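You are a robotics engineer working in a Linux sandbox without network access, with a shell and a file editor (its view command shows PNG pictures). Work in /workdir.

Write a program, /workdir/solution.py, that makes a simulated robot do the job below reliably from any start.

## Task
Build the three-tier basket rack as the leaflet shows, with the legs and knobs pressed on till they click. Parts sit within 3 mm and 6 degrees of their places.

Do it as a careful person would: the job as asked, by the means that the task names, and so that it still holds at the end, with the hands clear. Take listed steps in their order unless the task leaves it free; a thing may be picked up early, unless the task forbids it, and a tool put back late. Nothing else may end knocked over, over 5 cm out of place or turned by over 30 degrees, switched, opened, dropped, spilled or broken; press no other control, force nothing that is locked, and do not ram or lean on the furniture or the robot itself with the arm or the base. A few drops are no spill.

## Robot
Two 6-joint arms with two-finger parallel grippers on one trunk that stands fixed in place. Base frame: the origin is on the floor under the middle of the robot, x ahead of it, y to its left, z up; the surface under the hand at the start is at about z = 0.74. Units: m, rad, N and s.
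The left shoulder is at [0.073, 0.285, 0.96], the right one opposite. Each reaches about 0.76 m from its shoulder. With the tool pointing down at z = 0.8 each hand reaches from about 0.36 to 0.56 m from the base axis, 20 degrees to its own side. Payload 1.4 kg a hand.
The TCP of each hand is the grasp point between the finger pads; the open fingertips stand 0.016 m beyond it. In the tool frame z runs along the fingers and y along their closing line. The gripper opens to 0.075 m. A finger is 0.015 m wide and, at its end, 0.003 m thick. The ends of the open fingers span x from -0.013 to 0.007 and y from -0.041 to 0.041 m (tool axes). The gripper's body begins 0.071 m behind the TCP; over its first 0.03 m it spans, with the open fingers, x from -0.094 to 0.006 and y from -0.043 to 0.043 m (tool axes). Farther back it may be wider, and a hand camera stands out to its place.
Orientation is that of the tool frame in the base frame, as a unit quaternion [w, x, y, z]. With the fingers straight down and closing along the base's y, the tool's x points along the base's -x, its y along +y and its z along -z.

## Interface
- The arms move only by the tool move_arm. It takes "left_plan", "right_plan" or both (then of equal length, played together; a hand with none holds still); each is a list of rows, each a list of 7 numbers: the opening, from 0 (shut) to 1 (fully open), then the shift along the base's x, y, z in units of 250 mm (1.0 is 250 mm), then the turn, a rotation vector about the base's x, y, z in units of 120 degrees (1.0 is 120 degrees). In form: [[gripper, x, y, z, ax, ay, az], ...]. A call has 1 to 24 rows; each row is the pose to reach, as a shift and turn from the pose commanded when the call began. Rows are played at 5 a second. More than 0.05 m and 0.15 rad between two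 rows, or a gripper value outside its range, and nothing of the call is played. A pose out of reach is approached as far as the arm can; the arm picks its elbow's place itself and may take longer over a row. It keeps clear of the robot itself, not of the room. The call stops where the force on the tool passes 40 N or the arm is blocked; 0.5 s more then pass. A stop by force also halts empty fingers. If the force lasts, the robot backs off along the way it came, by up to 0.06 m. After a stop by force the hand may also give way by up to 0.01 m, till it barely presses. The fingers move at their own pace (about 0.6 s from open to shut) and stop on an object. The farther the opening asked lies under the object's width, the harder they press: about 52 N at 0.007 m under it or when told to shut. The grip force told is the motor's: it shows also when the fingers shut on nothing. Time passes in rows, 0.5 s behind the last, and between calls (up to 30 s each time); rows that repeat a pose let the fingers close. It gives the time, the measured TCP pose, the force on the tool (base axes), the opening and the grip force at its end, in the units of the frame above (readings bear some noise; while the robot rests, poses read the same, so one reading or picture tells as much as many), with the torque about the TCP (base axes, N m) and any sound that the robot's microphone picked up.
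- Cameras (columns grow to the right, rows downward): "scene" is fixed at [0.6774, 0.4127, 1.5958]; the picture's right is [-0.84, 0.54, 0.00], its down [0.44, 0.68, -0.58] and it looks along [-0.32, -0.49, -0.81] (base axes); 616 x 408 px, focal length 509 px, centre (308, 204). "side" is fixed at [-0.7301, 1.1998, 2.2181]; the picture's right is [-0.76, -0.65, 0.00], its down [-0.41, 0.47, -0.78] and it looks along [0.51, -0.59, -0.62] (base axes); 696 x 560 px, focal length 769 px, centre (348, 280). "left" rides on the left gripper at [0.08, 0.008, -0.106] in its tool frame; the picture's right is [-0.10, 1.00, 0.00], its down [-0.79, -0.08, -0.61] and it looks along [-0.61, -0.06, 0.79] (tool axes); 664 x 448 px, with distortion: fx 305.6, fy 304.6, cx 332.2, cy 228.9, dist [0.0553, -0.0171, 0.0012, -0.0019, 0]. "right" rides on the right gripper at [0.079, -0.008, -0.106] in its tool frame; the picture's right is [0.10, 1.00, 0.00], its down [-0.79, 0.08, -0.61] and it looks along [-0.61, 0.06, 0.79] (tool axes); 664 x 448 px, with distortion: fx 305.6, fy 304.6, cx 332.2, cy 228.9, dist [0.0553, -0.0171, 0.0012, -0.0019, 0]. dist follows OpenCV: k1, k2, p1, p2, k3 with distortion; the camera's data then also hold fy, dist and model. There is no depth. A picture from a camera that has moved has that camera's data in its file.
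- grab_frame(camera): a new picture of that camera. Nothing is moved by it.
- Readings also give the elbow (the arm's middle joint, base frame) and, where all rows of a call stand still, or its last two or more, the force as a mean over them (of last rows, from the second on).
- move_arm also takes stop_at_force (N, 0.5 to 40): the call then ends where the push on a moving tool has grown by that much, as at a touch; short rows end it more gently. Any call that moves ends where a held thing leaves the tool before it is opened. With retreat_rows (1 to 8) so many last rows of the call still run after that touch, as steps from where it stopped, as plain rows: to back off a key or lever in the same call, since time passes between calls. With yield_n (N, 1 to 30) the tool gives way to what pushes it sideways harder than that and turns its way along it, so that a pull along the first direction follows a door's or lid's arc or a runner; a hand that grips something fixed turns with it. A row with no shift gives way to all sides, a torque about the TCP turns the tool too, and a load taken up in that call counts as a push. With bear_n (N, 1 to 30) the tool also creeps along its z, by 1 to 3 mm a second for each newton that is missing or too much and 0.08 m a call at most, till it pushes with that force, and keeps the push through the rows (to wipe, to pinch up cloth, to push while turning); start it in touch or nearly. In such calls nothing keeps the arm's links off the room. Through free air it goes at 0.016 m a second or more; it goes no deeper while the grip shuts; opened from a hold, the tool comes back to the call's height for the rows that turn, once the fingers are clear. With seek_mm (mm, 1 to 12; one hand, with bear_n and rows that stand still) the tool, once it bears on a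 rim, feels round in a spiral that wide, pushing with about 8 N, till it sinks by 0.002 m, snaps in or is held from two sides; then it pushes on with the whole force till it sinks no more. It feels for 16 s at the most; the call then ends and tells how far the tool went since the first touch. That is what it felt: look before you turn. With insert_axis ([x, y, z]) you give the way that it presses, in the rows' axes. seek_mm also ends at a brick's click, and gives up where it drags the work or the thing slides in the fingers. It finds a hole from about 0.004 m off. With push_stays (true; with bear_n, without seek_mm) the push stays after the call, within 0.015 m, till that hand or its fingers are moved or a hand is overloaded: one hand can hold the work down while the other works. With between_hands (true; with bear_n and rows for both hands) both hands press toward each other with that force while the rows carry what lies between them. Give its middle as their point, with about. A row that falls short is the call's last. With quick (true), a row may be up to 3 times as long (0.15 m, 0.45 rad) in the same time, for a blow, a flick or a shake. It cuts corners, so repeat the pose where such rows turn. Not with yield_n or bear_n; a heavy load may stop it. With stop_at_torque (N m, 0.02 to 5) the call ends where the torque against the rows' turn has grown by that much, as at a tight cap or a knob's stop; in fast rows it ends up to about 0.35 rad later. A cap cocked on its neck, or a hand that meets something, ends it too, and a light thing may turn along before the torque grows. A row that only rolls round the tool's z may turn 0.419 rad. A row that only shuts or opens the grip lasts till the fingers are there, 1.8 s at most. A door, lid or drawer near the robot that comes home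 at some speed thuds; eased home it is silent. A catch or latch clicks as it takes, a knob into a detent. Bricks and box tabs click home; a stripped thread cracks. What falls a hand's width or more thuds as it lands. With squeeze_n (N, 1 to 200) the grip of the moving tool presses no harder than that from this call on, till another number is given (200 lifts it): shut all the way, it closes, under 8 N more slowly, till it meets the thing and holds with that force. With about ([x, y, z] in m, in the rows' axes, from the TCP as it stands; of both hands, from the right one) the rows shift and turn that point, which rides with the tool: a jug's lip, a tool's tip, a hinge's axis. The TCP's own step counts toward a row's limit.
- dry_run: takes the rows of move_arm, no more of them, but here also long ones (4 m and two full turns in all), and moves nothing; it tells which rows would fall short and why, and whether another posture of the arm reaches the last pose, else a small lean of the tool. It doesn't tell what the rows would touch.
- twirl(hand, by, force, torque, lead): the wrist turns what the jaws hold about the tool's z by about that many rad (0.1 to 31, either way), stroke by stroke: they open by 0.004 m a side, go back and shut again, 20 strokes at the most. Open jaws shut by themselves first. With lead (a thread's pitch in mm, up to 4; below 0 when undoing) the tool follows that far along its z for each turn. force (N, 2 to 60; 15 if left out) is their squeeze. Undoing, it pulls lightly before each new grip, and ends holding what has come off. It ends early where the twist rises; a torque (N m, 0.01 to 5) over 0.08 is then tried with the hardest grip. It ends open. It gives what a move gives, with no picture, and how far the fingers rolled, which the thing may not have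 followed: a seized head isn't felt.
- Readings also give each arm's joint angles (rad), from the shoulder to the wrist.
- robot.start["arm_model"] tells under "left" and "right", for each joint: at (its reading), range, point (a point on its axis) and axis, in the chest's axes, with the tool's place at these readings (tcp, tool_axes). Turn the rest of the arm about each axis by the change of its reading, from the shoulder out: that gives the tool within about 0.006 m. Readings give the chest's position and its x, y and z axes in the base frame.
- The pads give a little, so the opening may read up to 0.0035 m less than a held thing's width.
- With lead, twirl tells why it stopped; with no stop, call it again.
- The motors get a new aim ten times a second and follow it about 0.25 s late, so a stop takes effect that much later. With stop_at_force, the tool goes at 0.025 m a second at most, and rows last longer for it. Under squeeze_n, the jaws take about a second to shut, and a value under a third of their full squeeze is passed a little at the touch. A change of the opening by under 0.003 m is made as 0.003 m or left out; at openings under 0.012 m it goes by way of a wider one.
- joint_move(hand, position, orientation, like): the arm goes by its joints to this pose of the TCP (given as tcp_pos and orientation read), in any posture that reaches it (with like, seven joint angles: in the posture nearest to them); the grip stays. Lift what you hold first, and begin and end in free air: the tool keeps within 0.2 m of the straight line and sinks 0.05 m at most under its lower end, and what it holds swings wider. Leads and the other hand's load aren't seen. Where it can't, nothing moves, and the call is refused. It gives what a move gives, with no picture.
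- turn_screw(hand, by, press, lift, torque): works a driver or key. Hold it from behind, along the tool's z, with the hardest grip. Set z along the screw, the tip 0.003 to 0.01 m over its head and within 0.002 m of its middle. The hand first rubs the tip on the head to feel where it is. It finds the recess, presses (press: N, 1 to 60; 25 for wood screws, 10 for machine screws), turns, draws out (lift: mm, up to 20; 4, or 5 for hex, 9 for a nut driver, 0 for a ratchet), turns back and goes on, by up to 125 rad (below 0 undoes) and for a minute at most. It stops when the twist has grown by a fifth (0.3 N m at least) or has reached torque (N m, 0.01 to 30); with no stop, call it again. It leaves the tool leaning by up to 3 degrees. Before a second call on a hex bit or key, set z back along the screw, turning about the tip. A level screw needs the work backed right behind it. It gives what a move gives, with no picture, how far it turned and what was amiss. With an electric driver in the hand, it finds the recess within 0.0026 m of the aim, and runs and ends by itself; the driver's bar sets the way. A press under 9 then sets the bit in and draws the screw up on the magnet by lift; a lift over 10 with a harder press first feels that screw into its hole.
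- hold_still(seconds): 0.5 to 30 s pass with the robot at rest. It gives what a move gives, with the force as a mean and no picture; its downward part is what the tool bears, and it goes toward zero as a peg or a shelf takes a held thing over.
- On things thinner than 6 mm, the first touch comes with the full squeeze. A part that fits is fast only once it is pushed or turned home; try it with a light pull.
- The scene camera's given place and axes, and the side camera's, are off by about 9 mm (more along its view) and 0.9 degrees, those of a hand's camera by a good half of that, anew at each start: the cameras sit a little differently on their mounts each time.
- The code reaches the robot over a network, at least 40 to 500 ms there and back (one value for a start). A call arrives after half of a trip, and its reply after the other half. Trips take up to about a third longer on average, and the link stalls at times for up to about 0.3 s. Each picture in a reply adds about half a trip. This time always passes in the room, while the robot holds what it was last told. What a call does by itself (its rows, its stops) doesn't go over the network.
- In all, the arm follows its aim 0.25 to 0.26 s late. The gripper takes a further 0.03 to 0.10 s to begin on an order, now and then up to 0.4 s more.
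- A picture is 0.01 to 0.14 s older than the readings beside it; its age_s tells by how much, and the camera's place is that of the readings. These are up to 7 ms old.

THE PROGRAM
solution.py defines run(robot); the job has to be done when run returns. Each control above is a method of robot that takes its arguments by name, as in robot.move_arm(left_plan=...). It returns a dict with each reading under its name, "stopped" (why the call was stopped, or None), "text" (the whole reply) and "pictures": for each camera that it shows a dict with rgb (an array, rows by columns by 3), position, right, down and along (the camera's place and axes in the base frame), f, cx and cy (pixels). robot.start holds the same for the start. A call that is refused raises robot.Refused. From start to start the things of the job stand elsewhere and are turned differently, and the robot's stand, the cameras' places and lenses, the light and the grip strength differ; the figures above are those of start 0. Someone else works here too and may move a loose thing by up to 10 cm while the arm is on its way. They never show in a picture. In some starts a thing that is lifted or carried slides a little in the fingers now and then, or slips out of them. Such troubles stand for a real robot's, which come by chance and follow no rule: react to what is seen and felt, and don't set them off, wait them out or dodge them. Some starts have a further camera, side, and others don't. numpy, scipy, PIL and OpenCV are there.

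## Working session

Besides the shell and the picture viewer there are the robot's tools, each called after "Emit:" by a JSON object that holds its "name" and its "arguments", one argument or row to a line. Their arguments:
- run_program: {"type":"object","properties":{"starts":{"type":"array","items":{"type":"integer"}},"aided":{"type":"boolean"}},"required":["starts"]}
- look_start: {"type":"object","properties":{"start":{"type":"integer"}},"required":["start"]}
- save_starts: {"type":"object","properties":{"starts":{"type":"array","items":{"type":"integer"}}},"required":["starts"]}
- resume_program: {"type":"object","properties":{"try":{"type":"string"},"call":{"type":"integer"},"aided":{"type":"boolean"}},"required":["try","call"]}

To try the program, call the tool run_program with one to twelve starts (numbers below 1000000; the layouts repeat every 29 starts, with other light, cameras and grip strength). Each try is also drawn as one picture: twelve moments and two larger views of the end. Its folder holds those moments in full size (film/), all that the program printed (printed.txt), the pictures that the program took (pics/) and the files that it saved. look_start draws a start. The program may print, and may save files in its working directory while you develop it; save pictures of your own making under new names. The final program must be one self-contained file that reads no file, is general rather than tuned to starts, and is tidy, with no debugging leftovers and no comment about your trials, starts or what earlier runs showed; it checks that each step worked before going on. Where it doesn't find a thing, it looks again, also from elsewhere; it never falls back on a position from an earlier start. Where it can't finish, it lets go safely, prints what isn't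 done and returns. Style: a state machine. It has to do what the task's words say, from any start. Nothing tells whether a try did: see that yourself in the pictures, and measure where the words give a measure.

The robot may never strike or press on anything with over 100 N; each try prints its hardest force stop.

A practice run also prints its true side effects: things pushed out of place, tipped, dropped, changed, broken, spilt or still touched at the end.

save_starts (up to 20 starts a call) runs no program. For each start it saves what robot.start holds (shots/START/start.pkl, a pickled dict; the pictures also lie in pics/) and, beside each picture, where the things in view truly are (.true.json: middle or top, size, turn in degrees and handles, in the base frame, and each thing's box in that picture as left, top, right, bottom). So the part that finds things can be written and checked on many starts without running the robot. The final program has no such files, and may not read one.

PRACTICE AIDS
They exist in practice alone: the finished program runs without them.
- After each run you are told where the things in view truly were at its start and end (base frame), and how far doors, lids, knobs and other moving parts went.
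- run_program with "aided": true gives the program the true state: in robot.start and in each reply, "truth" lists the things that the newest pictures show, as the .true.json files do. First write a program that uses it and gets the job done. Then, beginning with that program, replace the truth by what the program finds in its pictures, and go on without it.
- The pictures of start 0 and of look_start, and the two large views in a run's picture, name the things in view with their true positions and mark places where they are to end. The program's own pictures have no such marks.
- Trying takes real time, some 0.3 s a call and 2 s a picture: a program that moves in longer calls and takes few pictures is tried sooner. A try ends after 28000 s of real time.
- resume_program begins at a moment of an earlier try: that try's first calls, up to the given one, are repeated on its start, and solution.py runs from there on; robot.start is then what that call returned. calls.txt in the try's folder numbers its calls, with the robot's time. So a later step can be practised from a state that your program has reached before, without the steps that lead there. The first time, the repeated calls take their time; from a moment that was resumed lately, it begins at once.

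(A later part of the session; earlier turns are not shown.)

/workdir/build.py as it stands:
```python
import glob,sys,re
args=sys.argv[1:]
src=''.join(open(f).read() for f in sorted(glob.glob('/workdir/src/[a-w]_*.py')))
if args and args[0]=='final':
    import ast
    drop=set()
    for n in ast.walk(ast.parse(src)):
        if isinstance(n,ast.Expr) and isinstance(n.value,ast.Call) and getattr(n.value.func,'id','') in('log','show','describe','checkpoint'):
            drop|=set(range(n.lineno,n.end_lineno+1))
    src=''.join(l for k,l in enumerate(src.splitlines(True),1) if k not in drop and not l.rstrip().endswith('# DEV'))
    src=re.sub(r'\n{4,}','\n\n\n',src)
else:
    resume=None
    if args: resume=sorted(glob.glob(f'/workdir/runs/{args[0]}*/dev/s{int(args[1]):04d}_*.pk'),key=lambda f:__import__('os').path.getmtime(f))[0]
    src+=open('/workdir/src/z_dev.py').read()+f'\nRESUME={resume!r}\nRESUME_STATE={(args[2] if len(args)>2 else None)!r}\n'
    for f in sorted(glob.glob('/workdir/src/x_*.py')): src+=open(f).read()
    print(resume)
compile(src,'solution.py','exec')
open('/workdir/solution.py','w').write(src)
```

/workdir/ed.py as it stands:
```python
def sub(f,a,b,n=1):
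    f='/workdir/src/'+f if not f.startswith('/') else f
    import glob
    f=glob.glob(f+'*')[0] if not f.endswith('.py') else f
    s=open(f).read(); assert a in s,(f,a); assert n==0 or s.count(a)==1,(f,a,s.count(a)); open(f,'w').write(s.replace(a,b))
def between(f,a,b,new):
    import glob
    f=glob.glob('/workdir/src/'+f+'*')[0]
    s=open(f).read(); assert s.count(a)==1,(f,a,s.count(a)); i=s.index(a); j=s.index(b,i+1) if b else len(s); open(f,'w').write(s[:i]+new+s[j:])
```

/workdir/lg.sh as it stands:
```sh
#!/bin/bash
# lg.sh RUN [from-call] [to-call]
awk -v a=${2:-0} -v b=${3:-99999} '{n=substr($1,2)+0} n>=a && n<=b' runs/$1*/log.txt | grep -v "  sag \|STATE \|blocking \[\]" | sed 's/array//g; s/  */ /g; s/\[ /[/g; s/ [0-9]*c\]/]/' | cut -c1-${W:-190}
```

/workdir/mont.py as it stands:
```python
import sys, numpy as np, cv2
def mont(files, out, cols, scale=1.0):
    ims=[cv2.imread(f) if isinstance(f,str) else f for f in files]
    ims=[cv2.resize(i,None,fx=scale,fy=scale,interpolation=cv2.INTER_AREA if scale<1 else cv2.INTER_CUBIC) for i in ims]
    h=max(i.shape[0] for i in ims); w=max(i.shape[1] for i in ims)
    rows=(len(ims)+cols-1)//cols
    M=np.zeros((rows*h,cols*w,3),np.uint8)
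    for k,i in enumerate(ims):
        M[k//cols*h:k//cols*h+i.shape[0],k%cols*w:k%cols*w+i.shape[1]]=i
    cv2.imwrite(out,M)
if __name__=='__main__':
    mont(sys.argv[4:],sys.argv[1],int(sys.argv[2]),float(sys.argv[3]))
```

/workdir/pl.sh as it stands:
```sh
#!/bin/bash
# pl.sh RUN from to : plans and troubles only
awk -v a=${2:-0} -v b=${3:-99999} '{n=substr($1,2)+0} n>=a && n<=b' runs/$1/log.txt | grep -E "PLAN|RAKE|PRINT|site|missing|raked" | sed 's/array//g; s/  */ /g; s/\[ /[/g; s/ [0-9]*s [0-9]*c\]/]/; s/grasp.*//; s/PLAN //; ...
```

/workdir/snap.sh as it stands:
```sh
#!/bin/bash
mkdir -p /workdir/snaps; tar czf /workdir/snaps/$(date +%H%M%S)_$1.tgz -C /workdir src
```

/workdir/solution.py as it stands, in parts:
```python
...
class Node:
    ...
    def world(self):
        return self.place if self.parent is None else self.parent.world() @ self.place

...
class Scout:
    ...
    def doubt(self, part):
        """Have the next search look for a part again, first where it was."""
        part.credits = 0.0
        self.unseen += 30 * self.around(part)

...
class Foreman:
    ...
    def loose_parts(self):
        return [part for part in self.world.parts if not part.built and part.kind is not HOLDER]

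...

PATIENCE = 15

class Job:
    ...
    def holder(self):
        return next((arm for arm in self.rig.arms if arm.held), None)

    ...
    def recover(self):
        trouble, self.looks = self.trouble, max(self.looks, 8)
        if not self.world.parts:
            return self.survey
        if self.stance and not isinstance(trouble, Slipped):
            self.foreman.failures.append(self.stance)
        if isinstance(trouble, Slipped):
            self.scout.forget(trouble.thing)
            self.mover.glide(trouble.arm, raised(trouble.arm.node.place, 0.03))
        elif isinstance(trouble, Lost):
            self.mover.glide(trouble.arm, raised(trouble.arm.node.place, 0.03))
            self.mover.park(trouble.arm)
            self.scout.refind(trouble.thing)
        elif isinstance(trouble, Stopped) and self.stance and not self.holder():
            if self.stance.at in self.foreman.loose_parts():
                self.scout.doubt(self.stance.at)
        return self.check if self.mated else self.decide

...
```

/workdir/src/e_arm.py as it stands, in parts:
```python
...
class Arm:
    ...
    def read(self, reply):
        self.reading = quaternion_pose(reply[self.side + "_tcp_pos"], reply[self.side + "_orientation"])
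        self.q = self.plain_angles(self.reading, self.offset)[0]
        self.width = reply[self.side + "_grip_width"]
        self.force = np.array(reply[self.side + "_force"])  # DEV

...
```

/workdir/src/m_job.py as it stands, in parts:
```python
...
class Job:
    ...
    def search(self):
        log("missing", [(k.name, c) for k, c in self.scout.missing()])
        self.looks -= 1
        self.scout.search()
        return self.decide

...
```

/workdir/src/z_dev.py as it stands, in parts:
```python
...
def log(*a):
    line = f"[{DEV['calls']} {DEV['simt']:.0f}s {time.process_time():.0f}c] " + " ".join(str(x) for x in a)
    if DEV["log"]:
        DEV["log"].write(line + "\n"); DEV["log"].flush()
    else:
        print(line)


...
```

View /workdir/tmp/a.png

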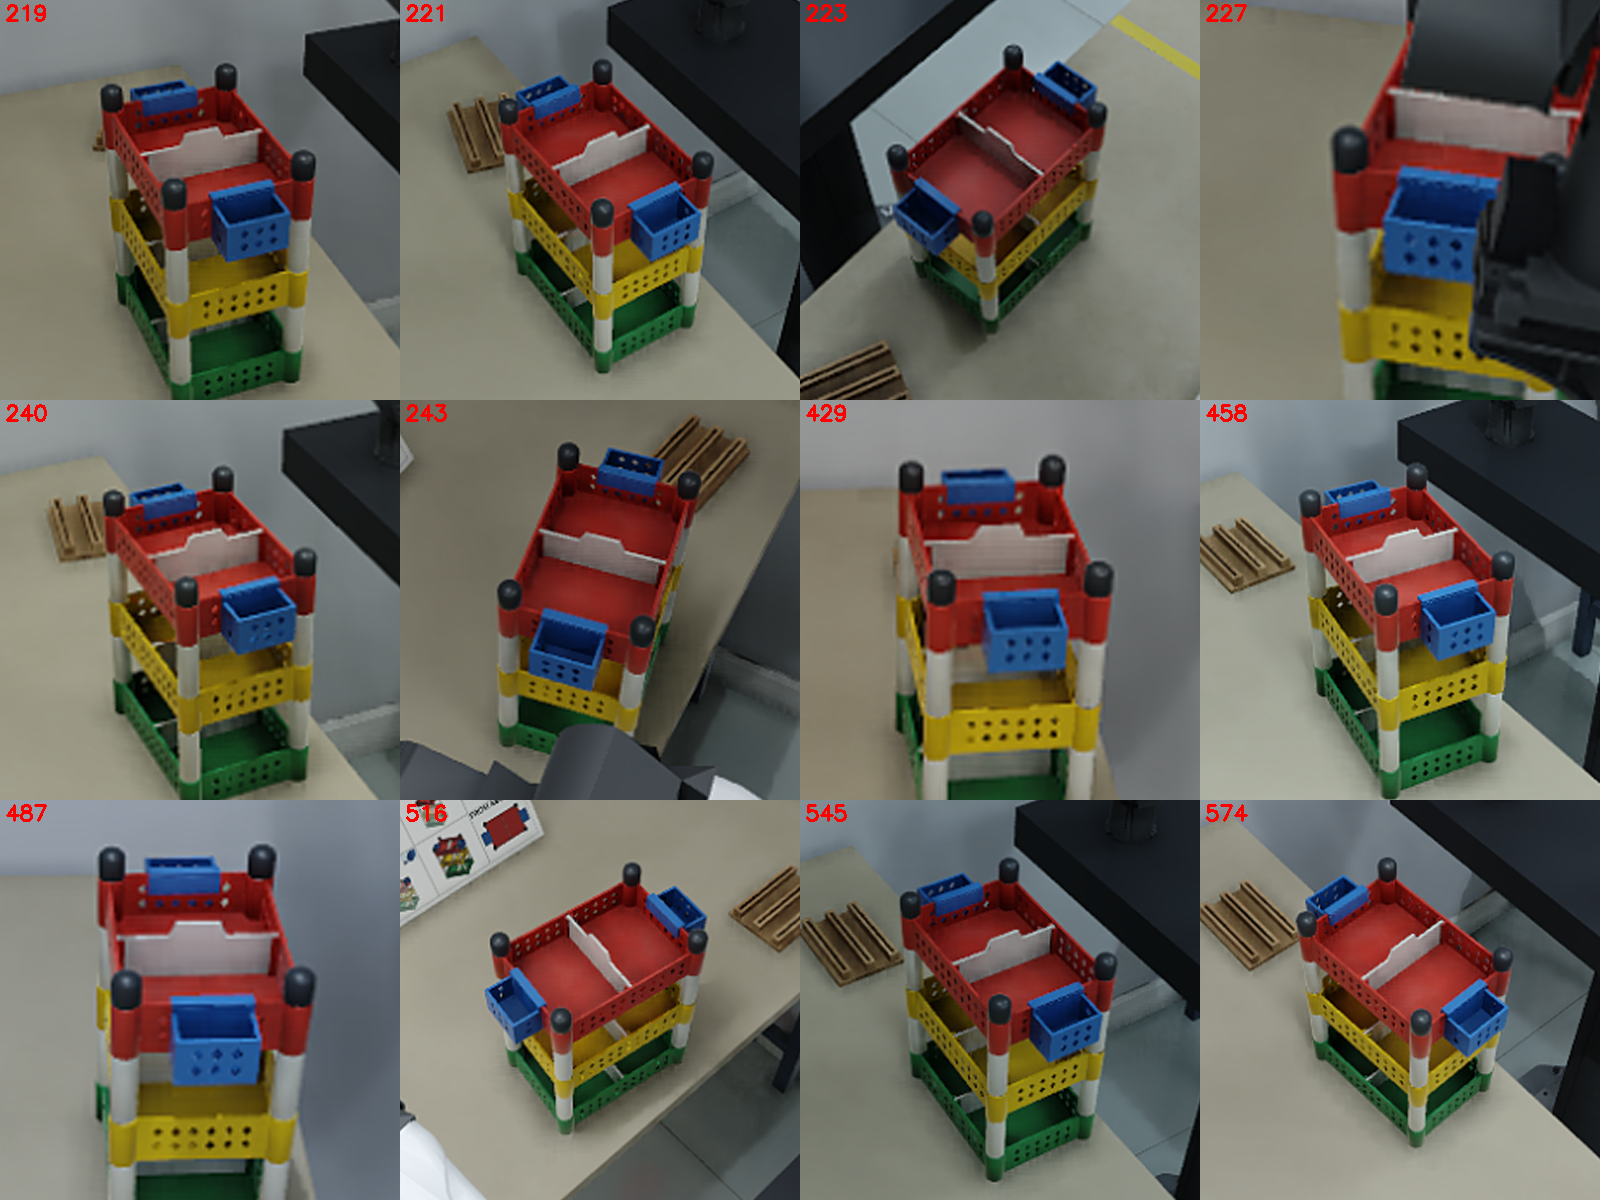

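```bash
cd /workdir; ls runs/039_start227/film | tail -4; cat > tmp/q.py <<'E'
exec(open('dv.py').read())
for d in sorted(glob.glob('runs/039_*')):
    mx=cur=0; tr=mt=0
    for l in open(d+'/log.txt'):
        if 'PLAN RAKE' in l or (' PLAN ' in l and '-> spot' in l): cur+=1; mx=max(mx,cur)
        if 'PRINT' in l: tr+=1; mt=max(mt,tr)
        if ' CHECK ' in l or re.search(r'pressed \d+ 1',l): cur=tr=0
    print(d[-3:],mx,mt,end=' | ')
E
python3 tmp/q.py; echo; for r in 429 487; do ./pl.sh 039_start$r 0 470 | grep -v "raked\|searches\|site" | cut -c1-100 | head -42; done; python3 - <<'E'
import cv2
im=cv2.imread('/workdir/runs/039_start227/film.png'); h,w=im.shape[:2]; print(im.shape)
cv2.imwrite('/workdir/tmp/a.png',im[int(h*.55):])
E
```

```text
08_1016s.png
09_1194s.png
10_1472s.png
11_1649s.png
219 2 1 | 221 6 1 | 223 9 9 | 227 4 1 | 240 9 5 | 243 4 1 | 429 14 2 | 458 14 2 | 487 13 2 | 516 10 1 | 545 12 3 | 574 10 2 | 
[24] black knob r c0.5 at[482 -188 762] tilt0 -> spot r c0.5 at[460 -286 762] tilt0 
[37] leg l c0.8 at[535 64 759] tilt18 -> spot l c0.9 at[445 227 759] tilt18 
[52] RAKE leg [633 63] l c3.3 at[651 56 758] tilt29 roll95 pull60 beyond26
[61] red basket r c0.5 at[589 -291 772] tilt18 -> spot r c0.8 at[543 -404 772] tilt18 
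[78] RAKE knob [739 -161] r c3.9 at[756 -157 756] tilt47 roll98 pull60 beyond28
[102] RAKE leg [728 74] l c4.1 at[729 74 755] tilt50 roll86 pull60 beyond12
[111] RAKE leg [720 74] l c5.3 at[699 80 756] tilt44 roll86 pull35 beyond12
[117] RAKE leg [715 75] l c5.5 at[699 109 757] tilt41 roll68 pull60 beyond32
[126] RAKE leg [713 22] l c4.3 at[704 26 755] tilt47 roll-88 pull60 beyond0
[140] RAKE leg [703 33] l c5.8 at[676 10 757] tilt44 roll-70 pull60 beyond32
[151] RAKE leg [699 37] l c4.9 at[690 41 756] tilt41 roll-88 pull60 beyond0
[163] leg l c1.1 at[587 77 760] tilt10 -> spot l c0.6 at[504 405 760] tilt0 
[178] yellow basket l c0.5 at[495 249 773] tilt0 -> spot l c0.5 at[494 195 773] tilt0 
[197] RAKE leg [692 48] l c5.6 at[695 47 763] tilt56 roll66 pull35 beyond14
[201] PRINT there is no room to rake the leg nearer
[201] leg r c0.8 at[572 -204 760] tilt9 -> spot r c0.6 at[532 -268 760] tilt9 
[217] black knob r c1.1 at[688 -172 758] tilt45 -> spot r c1.2 at[404 -271 758] tilt45 
[230] blue cup l c0.4 at[417 -15 768] tilt9 -> spot l c0.5 at[387 401 768] tilt9 
[234] PRINT the cup can't be made out where it was
[237] blue cup r c0.3 at[421 -113 767] tilt18 -> spot r c0.3 at[527 -541 767] tilt18 
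[252] green basket r c0.5 at[471 -67 772] tilt9 -> spot r c0.5 at[457 17 772] tilt9 
[268] RAKE leg [693 49] r c4.2 at[701 50 753] tilt59 roll89 pull60 beyond20
[275] RAKE leg [674 44] r c4.5 at[676 43 755] tilt47 roll88 pull60 beyond12
[281] RAKE leg [668 39] l c4.3 at[686 31 757] tilt44 roll66 pull60 beyond29
[290] RAKE leg [638 69] l c3.5 at[659 60 758] tilt29 roll95 pull60 beyond29
[301] leg l c1.4 at[590 87 757] tilt36 -> spot l c1.4 at[406 390 757] tilt36 
[322] RAKE leg [750 -75] r c5.3 at[759 -72 761] tilt62 roll89 pull35 beyond22
[344] divider r c0.3 at[413 -415 784] tilt9 -> SEAT r c0.3 at[458 -73 782] tilt9 
[377] RAKE leg [729 -75] r c4.1 at[740 -72 756] tilt50 roll98 pull60 beyond22
[387] RAKE leg [695 -79] r c3.7 at[712 -73 757] tilt41 roll-95 pull60 beyond27
[399] RAKE leg [659 -84] r c3.4 at[678 -77 758] tilt32 roll97 pull60 beyond27
[408] leg r c2.3 at[623 -115 759] tilt36 -> SEAT r c1.8 at[507 13 841] tilt54 
[411] PRINT there is no room to grip the leg that way
[411] leg r c2.9 at[622 -109 760] tilt13 -> spot r c1.7 at[581 -160 760] tilt9 
[423] leg l c0.9 at[442 251 760] tilt27 -> SEAT l c1.2 at[507 25 834] tilt63 
[445] leg r c1.2 at[586 -149 760] tilt27 -> SEAT r c1.2 at[513 -166 825] tilt63 
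[465] leg l c1.2 at[509 390 760] tilt27 -> SEAT l c1.2 at[396 -159 814] tilt63 
[37] blue cup r c0.2 at[403 -20 768] tilt0 -> spot r c0.4 at[445 -278 768] tilt0 
[51] black knob r c0.5 at[482 -185 762] tilt9 -> spot r c0.5 at[546 -257 762] tilt9 
[65] RAKE leg [632 66] r c4.6 at[654 80 755] tilt47 roll-85 pull35 beyond36
[80] leg l c0.8 at[524 62 759] tilt18 -> spot l c0.8 at[493 118 759] tilt18 
[93] RAKE leg [616 59] l c3.2 at[634 51 758] tilt26 roll95 pull60 beyond26
[101] green basket r c0.5 at[470 -64 772] tilt9 -> spot r c0.4 at[457 2 772] tilt9 
[118] leg l c1.1 at[580 64 760] tilt10 -> spot l c0.7 at[443 254 760] tilt0 
[135] RAKE knob [740 -165] r c3.9 at[758 -161 756] tilt47 roll-96 pull60 beyond28
[149] leg r c0.8 at[567 -166 760] tilt9 -> spot r c0.9 at[586 -133 760] tilt9 
[163] black knob r c0.5 at[547 -255 762] tilt9 -> spot r c0.5 at[519 -256 762] tilt9 
[176] black knob r c1.1 at[687 -171 758] tilt45 -> spot r c1.1 at[610 -215 758] tilt45 
[188] RAKE leg [726 72] l c4.1 at[727 72 755] tilt50 roll87 pull60 beyond12
[197] RAKE leg [718 77] l c4.5 at[698 83 756] tilt41 roll86 pull60 beyond12
[203] RAKE leg [707 85] l c5.0 at[744 73 755] tilt53 roll97 pull60 beyond49
[214] leg l c2.4 at[661 104 757] tilt36 -> spot l c2.2 at[374 272 757] tilt36 
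[217] PRINT there is no room to grip the leg that way
[217] RAKE leg [691 97] l c5.6 at[721 87 757] tilt44 roll96 pull60 beyond41
[228] leg l c2.6 at[663 108 757] tilt36 -> spot l c1.3 at[542 378 757] tilt36 
[231] PRINT there is no room to grip the leg that way
[231] leg l c3.2 at[654 111 757] tilt36 -> spot l c1.4 at[486 402 757] tilt36 
[244] RAKE leg [751 -75] r c5.3 at[761 -72 761] tilt62 roll89 pull35 beyond22
[257] RAKE leg [724 -74] r c4.0 at[739 -68 756] tilt50 roll-96 pull60 beyond27
[271] RAKE leg [696 -78] r c3.7 at[714 -72 757] tilt41 roll98 pull60 beyond27
[279] RAKE leg [659 -84] r c4.1 at[677 -77 758] tilt35 roll-95 pull35 beyond27
[289] RAKE leg [643 -87] r c4.0 at[662 -80 758] tilt29 roll98 pull35 beyond27
[297] leg r c1.1 at[582 -147 759] tilt18 -> spot r c0.8 at[498 -543 759] tilt18 
[314] RAKE leg [617 -74] r c4.0 at[637 -66 758] tilt26 roll-94 pull35 beyond27
[327] divider r c0.3 at[418 -416 784] tilt9 -> SEAT r c0.3 at[456 -88 782] tilt9 
[357] leg r c1.5 at[589 -111 757] tilt36 -> SEAT r c2.7 at[517 -172 839] tilt54 
[376] leg l c1.0 at[444 259 760] tilt27 -> SEAT l c1.2 at[510 9 834] tilt63 
[395] leg l c1.2 at[436 336 760] tilt27 -> SEAT l c1.2 at[396 -171 825] tilt63 
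[398] PRINT there is no room to grip the leg that way
[398] leg l c0.6 at[355 90 760] tilt0 -> P -> SEAT r c0.2 at[395 -2 832] tilt18 
[407] PRINT the leg has slid in the fingers
[407] leg l c0.0 at[421 129 835] tilt26 -> P -> SEAT r c0.2 at[399 -181 832] tilt18 
[430] leg l c0.6 at[505 387 760] tilt0 -> P -> SEAT r c0.2 at[395 -1 832] tilt18 
[458] black knob l c1.0 at[358 -163 759] tilt18 -> spot l c0.8 at[442 234 759] tilt18 
(1000, 1280, 3)
```

View /workdir/tmp/a.png

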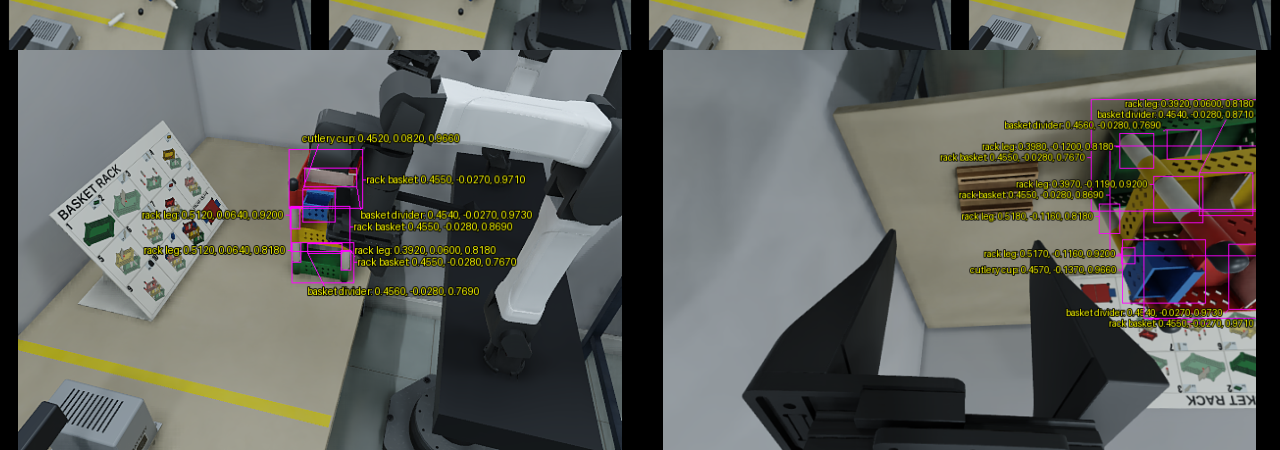

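```bash
cd /workdir; ./pl.sh 039_start223 0 330 | grep -v "raked\|site" | cut -c1-110; W=160 ./lg.sh 039_start223 0 330 | grep -B4 "can't be made out" | grep -v "aside\|site" | head -30
```

```text
   searches x1
[32] black knob r c0.5 at[406 -67 762] tilt0 -> spot r c0.5 at[508 -350 762] tilt0 
[47] RAKE leg [652 -20] l c4.6 at[661 -26 758] tilt50 roll-32 pull35 beyond21
   searches x4
[67] RAKE leg [638 -13] r c4.5 at[656 -5 758] tilt44 roll35 pull35 beyond29
[71] PRINT there is no room to rake the leg nearer
[71] black knob r c0.9 at[595 -133 761] tilt18 -> spot r c0.6 at[492 -174 761] tilt18 
[74] PRINT there is no room to grip the knob that way
[74] black knob r c1.7 at[595 -135 760] tilt27 -> spot r c0.7 at[499 -178 760] tilt27 
[86] yellow basket l c0.5 at[570 327 772] tilt9 -> spot l c0.4 at[513 368 772] tilt9 
[102] RAKE leg [693 66] l c3.8 at[708 60 757] tilt47 roll-65 pull60 beyond26
   searches x2
[116] leg r c1.5 at[624 -35 757] tilt36 -> spot r c1.5 at[321 -341 757] tilt36 
[120] PRINT there is no room to grip the leg that way
[120] RAKE leg [643 72] r c7.3 at[646 37 765] tilt53 roll34 pull16 beyond32
[123] PRINT the leg can't be made out where it was
   searches x2
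[130] leg r c2.6 at[625 -35 757] tilt36 -> spot r c1.5 at[315 -305 757] tilt36 
[134] PRINT there is no room to grip the leg that way
[134] leg r c4.3 at[623 -31 757] tilt36 -> spot r c2.2 at[524 -406 757] tilt36 
[136] PRINT the leg can't be made out where it was
   searches x2
[144] black knob r c0.5 at[505 -176 762] tilt0 -> spot r c0.5 at[487 -166 762] tilt0 
[159] yellow basket l c0.5 at[585 197 772] tilt18 -> spot l c0.5 at[474 253 772] tilt18 
[174] RAKE leg [643 73] l c4.2 at[647 71 758] tilt26 roll-84 pull35 beyond10
   searches x1
[185] leg r c4.5 at[623 -33 757] tilt36 -> spot r c1.4 at[412 -434 757] tilt36 
[189] PRINT there is no room to grip the leg that way
[189] blue cup l c0.2 at[392 149 768] tilt0 -> spot l c0.4 at[363 164 768] tilt0 
[203] RAKE leg [639 -10] l c5.7 at[648 -15 765] tilt53 roll-32 pull35 beyond21
[207] PRINT the leg can't be made out where it was
   searches x1
[212] RAKE leg [639 -10] l c6.7 at[648 -15 765] tilt53 roll-32 pull35 beyond21
[216] PRINT there is no room to rake the leg nearer
[216] leg l c0.6 at[456 160 760] tilt0 -> spot l c0.6 at[418 239 760] tilt0 
[230] RAKE leg [635 -13] r c5.7 at[654 -4 758] tilt44 roll35 pull35 beyond30
   searches x3
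[251] yellow basket l c0.4 at[475 254 773] tilt0 -> spot l c0.5 at[470 284 773] tilt0 
   searches x1
[269] yellow basket l c0.6 at[473 279 772] tilt9 -> spot l c0.4 at[533 357 772] tilt9 
[283] leg l c0.6 at[439 201 760] tilt0 -> spot l c0.6 at[419 283 760] tilt0 
[296] yellow basket l c0.4 at[535 355 772] tilt9 -> spot l c0.6 at[504 253 772] tilt9 
[310] blue cup r c0.2 at[366 -9 768] tilt0 -> spot r c0.2 at[343 -188 768] tilt0 
[324] green basket l c0.4 at[502 89 772] tilt9 -> spot l c0.4 at[427 107 772] tilt9 
[120 344s] PLAN RAKE leg [643. 72.] r c7.3 at[646. 37. 765.] tilt53 roll34 pull16 beyond32
[123 355s] focus leg shown 1.00 score 0.04 edges 0.11 [0.23 -0.69 -0. 0. -0. -0.43] [-0. 0. 0.14 0.03 0.01 -0. ]
[123 355s] PRINT the leg can't be made out where it was
--
[134 387s] PLAN white leg r c4.3 at[623. -31. 757.] tilt36 -> spot r c2.2 at[524. -406. 757.] tilt36 grasp [7. 0. 62.] [-0.81 0. -0.59]
[136 393s] focus leg shown 1.00 score 0.23 edges 0.32 [4.38 -8.23 0. -0. 0. -7.2 ] [0. -0. -0.67 -0.03 -0.04 -0. ]
[136 393s] PRINT the leg can't be made out where it was
--
[203 570s] PLAN RAKE leg [639. -10.] l c5.7 at[648. -15. 765.] tilt53 roll-32 pull35 beyond21
[207 584s] focus leg shown 0.15 score -0.04 edges 0.28 [-7.91 -13.09 0. 0. -0. 9.83] [-0. -0. -0.69 -0.02 0.01 0. ]
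[207 584s] PRINT the leg can't be made out where it was
```

```bash
cd /workdir; cat src/k_scout.py
```

```text
# ---------------------------------------------------------------- looking for the parts

SURE = 0.2


def overlap(first, second):
    """Whether two parts can't both be where they seem to be."""
    depth = -first.shape.distance(apply(inv(first.world()) @ second.world(), second.kind.skin)).min()
    apart = np.linalg.norm(first.middle() - second.middle())
    return depth > 2.5 * MM or first.kind is second.kind and apart < 0.4 * first.shape.radius


class Scout:
    """Keeps the world's list of parts true to the pictures."""

    def __init__(self, rig, world, mover):
        self.rig, self.world, self.mover = rig, world, mover
        self.spots = CELLS[3:-6:2, 4:-4:2, 0].reshape(-1, 3)
        self.unseen = np.where(self.spots[:, 1] < 0.42, 1.0, 0.2)
        self.searches = 0

    def of(self, kind, colour):
        """The parts of a kind, the surest first."""
        return sorted((part for part in self.world.bodies() if part.kind is kind and part.colour == colour),
                      key=lambda part: -part.trust())

    def sure(self, kind, colour):
        """The parts of a kind that the pictures bear out and that have bench round them, as many as the kit has."""
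        parts = [part for part in self.of(kind, colour) if part.trust() >= SURE and (
            part.parent or self.world.bare(ring(*part.middle(), part.shape.radius + 0.015)).mean() > 0.35)]
        return parts[:KIT[kind, colour]]

    def missing(self):
        return [sort for sort, count in KIT.items() if len(self.sure(*sort)) < count]

    def observe(self, view, fitted=None):
        """Follow, drop and add loose parts by what a picture shows; one may have been fitted to it already."""
        doubts = []
        for part in [part for part in self.world.lying() if part is not fitted]:
            seen = self.follow(view, part)
            seen.score -= UNUSUAL * part.kind.tipped(part.place)
            if seen.shown > 0.5 and seen.score < 0.8:
                doubts.append((part, seen))
        lacking = self.missing()
        for (kind, colour), count in KIT.items():
            doubted = [(part, seen) for part, seen in doubts if part.kind is kind and part.colour == colour]
            if not doubted and ((kind, colour) not in lacking or kind is DIVIDER and (HOLDER, "wood") in lacking):
                continue
            known = [body for part in self.world.parts if all(part is not d for d, _ in doubted)
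                     for body in [part] + part.contents]
            for new in find(view, kind, colour, known):
                old = next((d for d in doubted if overlap(d[0], new)), None)
                if old:
                    doubted.remove(old)
                    if new.score > old[1].score + 0.03:
                        old[0].place = new.place
                    old[0].credit(new.score)
                elif self.plausible(new):
                    new.credit(new.score)
                    self.world.parts.append(new)
            for part, seen in doubted:
                if seen.score < 0.45:
                    self.forget(part)
            for extra in self.of(kind, colour)[count + (count > 1):]:
                self.world.remove(extra)
        self.weed()
        self.world.carve(view)

    def weed(self):
        """Of two loose parts that seem to be in one place, drop the less sure, if they are alike or it is in doubt."""
        for weak, strong in itertools.combinations(sorted(self.world.lying(), key=Part.trust), 2):
            if (weak.kind is strong.kind or weak.trust() < 0.5) and overlap(strong, weak):
                log("weeded", weak.kind.name, weak.trust(), weak.middle(), strong.kind.name, strong.trust(), strong.middle())
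                self.world.remove(weak)

    def follow(self, view, part):
        """Fit a known part to a picture, and keep the fit if it is good and from about as near as the last."""
        others, before = self.world.bodies(), part.place
        seen = Evidence(view, part, others)
        if seen.shown < 0.12:
            return seen
        seen = settle(view, part, others, {part: loose(0.004, 0.08)}, (7, 3))
        distance = np.linalg.norm(part.middle() - view.world()[:3, 3]) / max(seen.shown, 0.1) ** 0.5
        moved = np.linalg.norm(part.place[:3, 3] - before[:3, 3]) > 0.01 * (1 + distance)
        if (seen.score > 0.6 or seen.edges > 0.75) and (distance < 1.3 * part.distance or moved and seen.score > 0.8):
            part.place, part.distance = part.kind.level(part.place, before), distance
        else:
            part.place = before
        if seen.shown > 0.5 and seen.score >= 0.8:
            part.credit(seen.score)
        return seen

    def plausible(self, part):
        """Whether a new part lies on the bench, about within reach and clear of the others."""
        return (apply(part.place, part.kind.skin)[:, 0].min() > BENCH_LOW[0] - 0.01
                and reach_to(part.middle(), self.rig.arms) < 0.71 + part.shape.radius
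                and not any(overlap(body, part) for body in self.world.standing()))

    def viewpoint(self, arm, points, weights, count=300, heights=(0.88, 1.02), normal=None):
        """Angles from which a hand's camera sees much of these points: nearby, from above and along any normal."""
        centre = points[RANDOM.choice(len(points), count, p=weights / weights.sum())]
        azimuth = np.arctan2(centre[:, 1] - arm.foot[1], centre[:, 0] - arm.foot[0])
        tilt, swing, roll = RANDOM.uniform([-15, -35, -90], [45, 35, 90], (count, 3)).T * DEG
        axes = turns(azimuth, 2) @ turns(math.pi - tilt, 1) @ turns(swing, 0) @ turns(roll, 2)
        sight = axes @ unit(np.array([-0.3, 0, 1]))
        drop = RANDOM.uniform(*heights, count) + 0.1 - centre[:, 2]
        eyes = centre + sight * (drop / np.minimum(sight[:, 2], -0.3))[:, None] + RANDOM.normal(0, 0.02, (count, 3))
        tools = poses(eyes - axes @ CAMERA, axes)
        q, slack = arm.solve(tools)
        facing = np.ones(count) if normal is None else (sight @ normal) ** 2
        ok = (slack > 0.1) & (sight[:, 2] < (-0.6 if normal is None else -0.52)) & (facing > 0.3)
        if ok.any():
            other = arm.other.balls(arm.other.q if arm.other.held else arm.other.parking, OPEN, arm.other.load())
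            ok[ok] = self.world.room(*arm.balls(q[ok], OPEN), other=other) > 0.03
        gains = []
        for camera in tools[ok] @ arm.mount:
            seen = apply(inv(camera), points)
            x, y = (seen[:, :2] / np.maximum(seen[:, 2:], 1e-3)).T
            shown = (np.abs(x) < 0.95) & (y > -0.66) & (y < 0.12)
            gains.append((weights * shown / np.maximum(np.linalg.norm(seen, axis=1), 0.3) ** 2).sum())
        return [q[ok][k] for k in np.argsort(-facing[ok] * gains)[:4]]

    def visit(self, arm, viewpoints):
        """A picture from the first of these viewpoints that the arm can get to, fixed in the base frame."""
        arm.trim = np.eye(4)
        for q in viewpoints:
            if self.mover.reach(arm, q, OPEN, shake=0.75):
                view = self.rig.look(arm)
                view.attach(None)
                return view
        return None

    def note(self, view):
        """Mark the spots of the bench that a picture showed well, and less so those that were far or hidden."""
        ok, eye = view.shown(apply(inv(view.world()), self.spots))[1], view.world()[:3, 3]
        self.unseen[ok] *= 0.6
        ok &= np.linalg.norm(self.spots - eye, axis=1) < 0.5
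        for body in self.world.standing():
            into = inv(body.world())
            ok[ok] = np.isinf(body.shape.hit(apply(into, eye), (self.spots[ok] - eye) @ into[:3, :3].T))
        self.unseen[ok] *= 0.17

    def survey(self):
        """Look at the baskets from both hands to learn the arms' faults, and find the parts in these pictures."""
        self.world.carve(self.rig.overlook("scene"))
        for arm in self.rig.arms[::-1]:
            self.mover.park(arm)
        cameras = [camera for camera in ("scene", "side") if camera in self.rig.robot.start["pictures"]]
        fixed = [self.rig.overlook(camera) for camera in cameras]
        wide = loose(0.02, 0.2, 0.012, 0.05)
        for view in fixed:
            self.world.carve(view)
        rough = [part for colour in TIERS for part in find(fixed[0], BASKET, colour, [], BASKET.rests[:1], wide)[:1]]
        corners = np.array([apply(part.place, corner) for part in rough for corner in POSTS]).reshape(-1, 3)
        shots, sightings, unknown = [], [], np.where(self.world.clean(self.spots), 0.4, 1.5)
        for arm in self.rig.arms:
            count, weights = 0, np.where(np.linalg.norm(corners - arm.foot, axis=1) < 0.78, 25.0, 0.1)
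            for _ in range(8):
                near = np.linalg.norm(self.spots - arm.foot, axis=1) < 0.7
                view = self.visit(arm, self.viewpoint(arm, np.vstack([self.spots, corners]),
                                                      np.append(self.unseen * near * unknown + 1e-3, weights), 120))
                if view:
                    shots.append((arm, arm.q, view))
                    self.note(view)
                    weights[view.shown(apply(inv(view.place), corners))[1]] *= 0.7
                    found = self.sightings(arm, view, wide)
                    sightings += found
                    count += bool(found)
                if count == 4:
                    break
        if not sightings:
            raise Trouble("no basket can be seen")
        for colour, place in calibrate(self.rig.arms, sightings).items():
            self.world.parts.append(Part(BASKET, colour, place))
            self.world.parts[-1].credit(1.0)
        self.world.unknown[:], self.world.cleanness[:] = True, 0
        for camera, view in zip(cameras, fixed):
            Fit([view], {view: [0.012] * 3 + [0.02] * 3}, self.world.parts, reach=20)
            self.rig.cameras[camera] = view.place
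        for arm, q, view in shots:
            view.place = arm.tool(q) @ arm.mount
            self.observe(view)
        for view in fixed:
            self.world.carve(view)
        for arm in self.rig.arms:
            arm.update()

    @staticmethod
    def sightings(arm, view, free):
        found = []
        for colour in TIERS:
            for part in find(view, BASKET, colour, [], BASKET.rests[:1], free, 0.76)[:1]:
                fit = Fit([view], {part: 2 * free}, [part], reach=3)
                turn = np.kron(np.eye(2), arm.node.place[:3, :3].T)
                found.append((arm, arm.q, colour, inv(arm.node.place) @ part.place, turn @ fit.spread(part) @ turn.T))
        return found

    def focus(self, arm, part, least=0.6):
        """Find a part anew from close by, and by it how high the hand is."""
        whole, view = part.parent if isinstance(part.parent, Part) else part, self.rig.look(arm)
        free = {whole: loose(4 * MM, 4 * DEG, *RIGID), arm.node: loose(*RIGID, 3 * MM, 0.5 * DEG)}
        priors = whole.place, arm.node.place
        seen = settle(view, whole, self.world.bodies(), free, (7, 3, NUDGES, 20, 30))
        log("focus", part.kind.name, f"shown {seen.shown:.2f} score {seen.score:.2f} edges {seen.edges:.2f}", gap(whole.place, priors[0]) * S6, gap(arm.node.place, priors[1]) * S6)
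        show(view, [whole] + whole.contents, self.world.bodies())
        if max(seen.score, seen.edges) < least:
            whole.place, arm.node.place = priors
            self.observe(view)
            self.doubt(whole)
            raise Trouble(f"the {whole.kind.name} can't be made out where it was")
        whole.place, whole.distance = whole.kind.level(whole.place, priors[0]), 0.2
        arm.trim = arm.node.place @ inv(arm.tool(arm.q))
        self.observe(view, whole if seen.score > 0.75 or whole.kind is not CUP else None)
        if part is not whole and (seen := Evidence(view, part, self.world.bodies())).score < least and seen.edges < 0.8:
            raise Trouble(f"the {part.kind.name} can't be made out in its holder")

    def doubt(self, part):
        """Have the next search look for a part again, first where it was."""
        part.credits = 0.0
        self.unseen += 30 * self.around(part)

    def around(self, part):
        return np.exp(-(np.linalg.norm((self.spots - part.middle())[:, :2], axis=1) / 0.1) ** 2)

    def forget(self, part):
        self.doubt(part)
        self.world.remove(part)

    def reconsider(self, part):
        """Doubt a part, and forget the small ones at its place, to find them afresh."""
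        self.doubt(part)
        for other in self.world.lying():
            if other.kind in (LEG, KNOB, CUP) and np.linalg.norm(other.middle() - part.middle()) < 0.08:
                self.forget(other)

    def face(self, arm, body, normal=None):
        """A picture of a body from some place over it."""
        points = apply(body.world(), body.kind.skin)
        heights = points[:, 2].max() + np.array([-0.03, 0.15])
        return self.visit(arm, self.viewpoint(arm, points, np.ones(len(points)), 4000, heights, normal))

    def refind(self, seat):
        """Find the rack anew by the basket on this seat, its top one."""
        site, free = seat.chain()[-1], [arm for arm in self.rig.arms if not arm.held]
        for attempt in range(5):
            view = self.face(free[attempt % len(free)], seat.part) if attempt else self.rig.overlook("scene")
            found = view and find(view, BASKET, seat.colour, [], BASKET.rests[:1], least=0.62, level=seat.world()[2, 3])
            if found:
                shift = BASKET.nearest_spin(found[0].place, seat.world()) @ inv(seat.world())
                log("refound", attempt, found[0].score, gap(shift @ site.place, site.place) * S6)
                site.place = BASKET.level(shift @ site.place, site.place)
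                return
        raise Trouble("the rack can't be found")

    def search(self):
        """Take one more picture: of where the bench has been seen least, or every other time of a doubtful part."""
        interest = self.unseen * np.where(self.world.clean(self.spots), 0.2, 1)
        doubtful = [part for sort in self.missing() for part in self.of(*sort) if part not in self.sure(*sort)]
        self.searches += 1
        if doubtful and self.searches % 2:
            interest = self.around(RANDOM.choice(doubtful))
        wants = [interest * (np.linalg.norm(self.spots - arm.foot, axis=1) < 0.76) for arm in self.rig.arms]
        arm, weights = max(zip(self.rig.arms, wants), key=lambda pair: pair[1].sum() * RANDOM.uniform(0.5, 1))
        view = self.visit(arm, self.viewpoint(arm, self.spots, weights + 1e-9))
        if view:
            self.observe(view)
            self.note(view)
        self.unseen *= 0.9
        self.unseen += 0.002
```

```bash
cd /workdir; cat > tmp/e.py <<'E'
from ed import *
sub('m_',"PATIENCE = 15","PATIENCE = 24")
sub('m_','''        trouble, self.looks = self.trouble, max(self.looks, 8)
        if not self.world.parts:
            return self.survey
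        if self.stance and not isinstance(trouble, Slipped):
            self.foreman.failures.append(self.stance)
''','''        trouble, stance, self.looks = self.trouble, self.stance, max(self.looks, 8)
        if not self.world.parts:
            return self.survey
        if stance and not isinstance(trouble, Slipped):
            self.foreman.failures.append(stance)
''')
sub('m_','''        elif isinstance(trouble, Stopped) and self.stance and not self.holder():
            if self.stance.at in self.foreman.loose_parts():
                self.scout.doubt(self.stance.at)
''','''        elif isinstance(trouble, Stopped) and stance and stance.at in self.foreman.loose_parts() and not self.holder():
            self.scout.doubt(stance.at)
''')
E
PYTHONPATH=. python3 tmp/e.py; python3 build.py final && python3 lint.py 120; wc -l solution.py; grep -n -i "DEV\b\|log(\|show(\|describe\|checkpoint\|open(\|pickle\|traceback\|truth\|trial\|layout" solution.py | head; sed -n 1,40p solution.py; diff snaps/solution_final035.py solution.py; ./snap.sh final040; cp solution.py snaps/solution_final040.py
```

```text
lines 3237 long Counter()
unused run
undefined []
3236 solution.py
540:        colours = np.log(sample(cv2.GaussianBlur(self.rgb, (0, 0), 1), pixels[ok][None])[0] + 3)
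553:            r, g, b = cv2.split(np.log(cv2.GaussianBlur(self.rgb, (0, 0), 0.8) / self.table + 0.06) - 0.058)
"""Builds the three-tier basket rack with two soft arms.

The parts are found by fitting their shapes to pictures, most of them from the hands' cameras. The Foreman chooses the
next move in the leaflet's order, the Planner finds grasps and free ways for it, and the Hands carry it out, looking
again before each grip and each mating. Job, at the end of the file, is the state machine:

    survey -> decide -> take -> (hand_over) -> put -> check -> decide ... -> finish
              decide -> search, rake or drag -> decide
    a Trouble in any state -> recover -> decide; too many of them in one step -> give_up -> finish
"""

import itertools
import math
import re

import cv2
import numpy as np
from scipy import ndimage
from scipy.spatial import ConvexHull, cKDTree
from scipy.spatial.distance import cdist
from scipy.spatial.transform import Rotation

cv2.setNumThreads(1)
MM = 0.001
DEG = math.pi / 180
EX, EY, EZ = np.eye(3)


# ---------------------------------------------------------------- geometry

def unit(v):
    return v / np.maximum(np.linalg.norm(v, axis=-1, keepdims=True), 1e-12)


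def cross(a, b):
    a, b = np.asarray(a), np.asarray(b)
    return np.stack([a[..., 1] * b[..., 2] - a[..., 2] * b[..., 1], a[..., 2] * b[..., 0] - a[..., 0] * b[..., 2],
                     a[..., 0] * b[..., 1] - a[..., 1] * b[..., 0]], -1)


1562c1562
<         about out of reach, may be pushed round by its near end."""
---
>         about out of reach, may be stroked along its back, or pushed round by its near end, which takes it farther."""
1564,1566c1564,1566
<         outward = (middle - arm.foot) * [1, 1, 0]
<         found, along = self.strokes_from(arm, part, middle, unit(outward), skip), part.world()[:3, 2]
<         if part.kind is LEG and abs(along @ unit(outward)) > 0.85 and np.linalg.norm(outward) > 0.685:
---
>         outward, distance = unit((middle - arm.foot) * [1, 1, 0]), reach_to(middle, [arm])
>         found, along = self.strokes_from(arm, part, middle, outward, skip), part.world()[:3, 2]
>         if part.kind is LEG and abs(along @ outward) > 0.8 and distance > 0.685:
1568c1568,1569
<             for side in (-1, 1):
---
>             found += self.strokes_from(arm, part, middle, along, skip, on_top=True)
>             for side in (-1, 1) if distance < 0.712 else ():
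1574c1575
<     def strokes_from(self, arm, part, point, outward, skip):
---
>     def strokes_from(self, arm, part, point, outward, skip, on_top=False):
1576c1577
<         round part, and must stop before their tips have passed its top."""
---
>         round part, and must stop before their tips have passed its top. On top of it, their ends must be level."""
1582a1584,1586
>         starts, rolls = hollows + list(ridge[-1] + np.array([2, 5, 9, 13, 18]) * MM), [0, 35, 70, 90, 100]
>         if on_top:
>             starts, rolls = [-0.012, 0, 0.012, 0.02], [90]
1584,1585c1588,1589
<             hollows + list(ridge[-1] + np.array([2, 5, 9, 13, 18]) * MM), np.arange(20, 67, 3) * DEG,
<             np.array([-100, -90, -70, -35, 0, 35, 70, 90, 100]) * DEG, [0.06, 0.035, 0.016], [0.025, 0.008]))
---
>             starts, np.arange(20, 67, 3) * DEG, np.unique(np.outer([-1, 1], rolls)) * DEG, [0.06, 0.035, 0.016],
>             [0.025, 0.008]))
2543c2547
<         """Set the held part down on the bench."""
---
>         """Set the held part down on the bench. A basket may touch with its far end first, as the wrist gives."""
2548,2549c2552,2556
<         self.mover.glide(arm, self.tool_for(arm, seat.over(-1.5 * MM)), shake=0.5, step=3 * MM)
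<         if self.miss(arm, seat.over(0))[2] > 7 * MM:
---
>         for depth in [1.5 * MM] + [12 * MM] * (part.kind is BASKET):
>             self.mover.glide(arm, self.tool_for(arm, seat.over(-depth)), shake=0.5, step=3 * MM)
>             if self.miss(arm, seat.over(0))[2] < 7 * MM:
>                 break
>         else:
2695a2703
> DROPS = np.array([0, 6, 15, 22, 30, 42]) * MM
2951c2959
<     def put_down(self, holding):
---
>     def put_down(self, holding, drops=DROPS[:3]):
2955c2963
<         for rest, drop in itertools.product(rests, (0.0, 6 * MM, 15 * MM)):
---
>         for rest, drop in itertools.product(rests, drops):
3052c3060
< PATIENCE = 15
---
> PATIENCE = 24
3098c3106
<                 raise Trouble(f"there is no place for the {self.holder().held.kind.name} in the hand")
---
>                 return self.inspect
3113a3122,3131
>     def inspect(self):
>         """The held part can't be put anywhere as it seems to lie in the fingers, so look at it from elsewhere."""
>         arm = self.holder()
>         self.mover.reach(arm, arm.parking)
>         self.hands.find_held(self.rig.look(arm), arm)
>         self.plan = self.foreman.put_down(self.hands.holding(arm), DROPS)
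>         if not self.plan:
>             raise Trouble(f"there is no place for the {arm.held.kind.name} in the hand")
>         return self.put
> 
3178c3196
<         trouble, self.looks = self.trouble, max(self.looks, 8)
---
>         trouble, stance, self.looks = self.trouble, self.stance, max(self.looks, 8)
3180a3199,3200
>         if stance and not isinstance(trouble, Slipped):
>             self.foreman.failures.append(stance)
3188,3191c3208,3209
<         elif self.stance:
<             self.foreman.failures.append(self.stance)
<             if isinstance(trouble, Stopped) and self.stance.at in self.foreman.loose_parts() and not self.holder():
<                 self.scout.doubt(self.stance.at)
---
>         elif isinstance(trouble, Stopped) and stance and stance.at in self.foreman.loose_parts() and not self.holder():
>             self.scout.doubt(stance.at)
3197c3215
<             if plan := self.holder() and self.foreman.put_down(self.hands.holding(self.holder())):
---
>             if plan := self.holder() and self.foreman.put_down(self.hands.holding(self.holder()), DROPS):
```

```bash
cd /workdir; cat > tmp/e.py <<'E'
from ed import *
sub('a_','''              decide -> search, rake or drag -> decide
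''','''              decide -> search, rake or drag -> decide
              decide -> inspect -> put, when a held part seems to have no place
''')
E
PYTHONPATH=. python3 tmp/e.py; python3 build.py final && python3 lint.py 120; sed -n 1,12p solution.py; python3 -c "import importlib.util as u; s=u.spec_from_file_location('s','solution.py'); m=u.module_from_spec(s); s.loader.exec_module(m); print(m.run)"; rm -rf __pycache__; ./snap.sh final040; cp solution.py snaps/solution_final040.py; ls runs | grep -E "start(24[4-9]|25[0-46])$"
```

```text
lines 3238 long Counter()
unused run
undefined []
"""Builds the three-tier basket rack with two soft arms.

The parts are found by fitting their shapes to pictures, most of them from the hands' cameras. The Foreman chooses the
next move in the leaflet's order, the Planner finds grasps and free ways for it, and the Hands carry it out, looking
again before each grip and each mating. Job, at the end of the file, is the state machine:

    survey -> decide -> take -> (hand_over) -> put -> check -> decide ... -> finish
              decide -> search, rake or drag -> decide
              decide -> inspect -> put, when a held part seems to have no place
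    a Trouble in any state -> recover -> decide; too many of them in one step -> give_up -> finish
"""

<function run at 0x7fa3386f3ba0>
```

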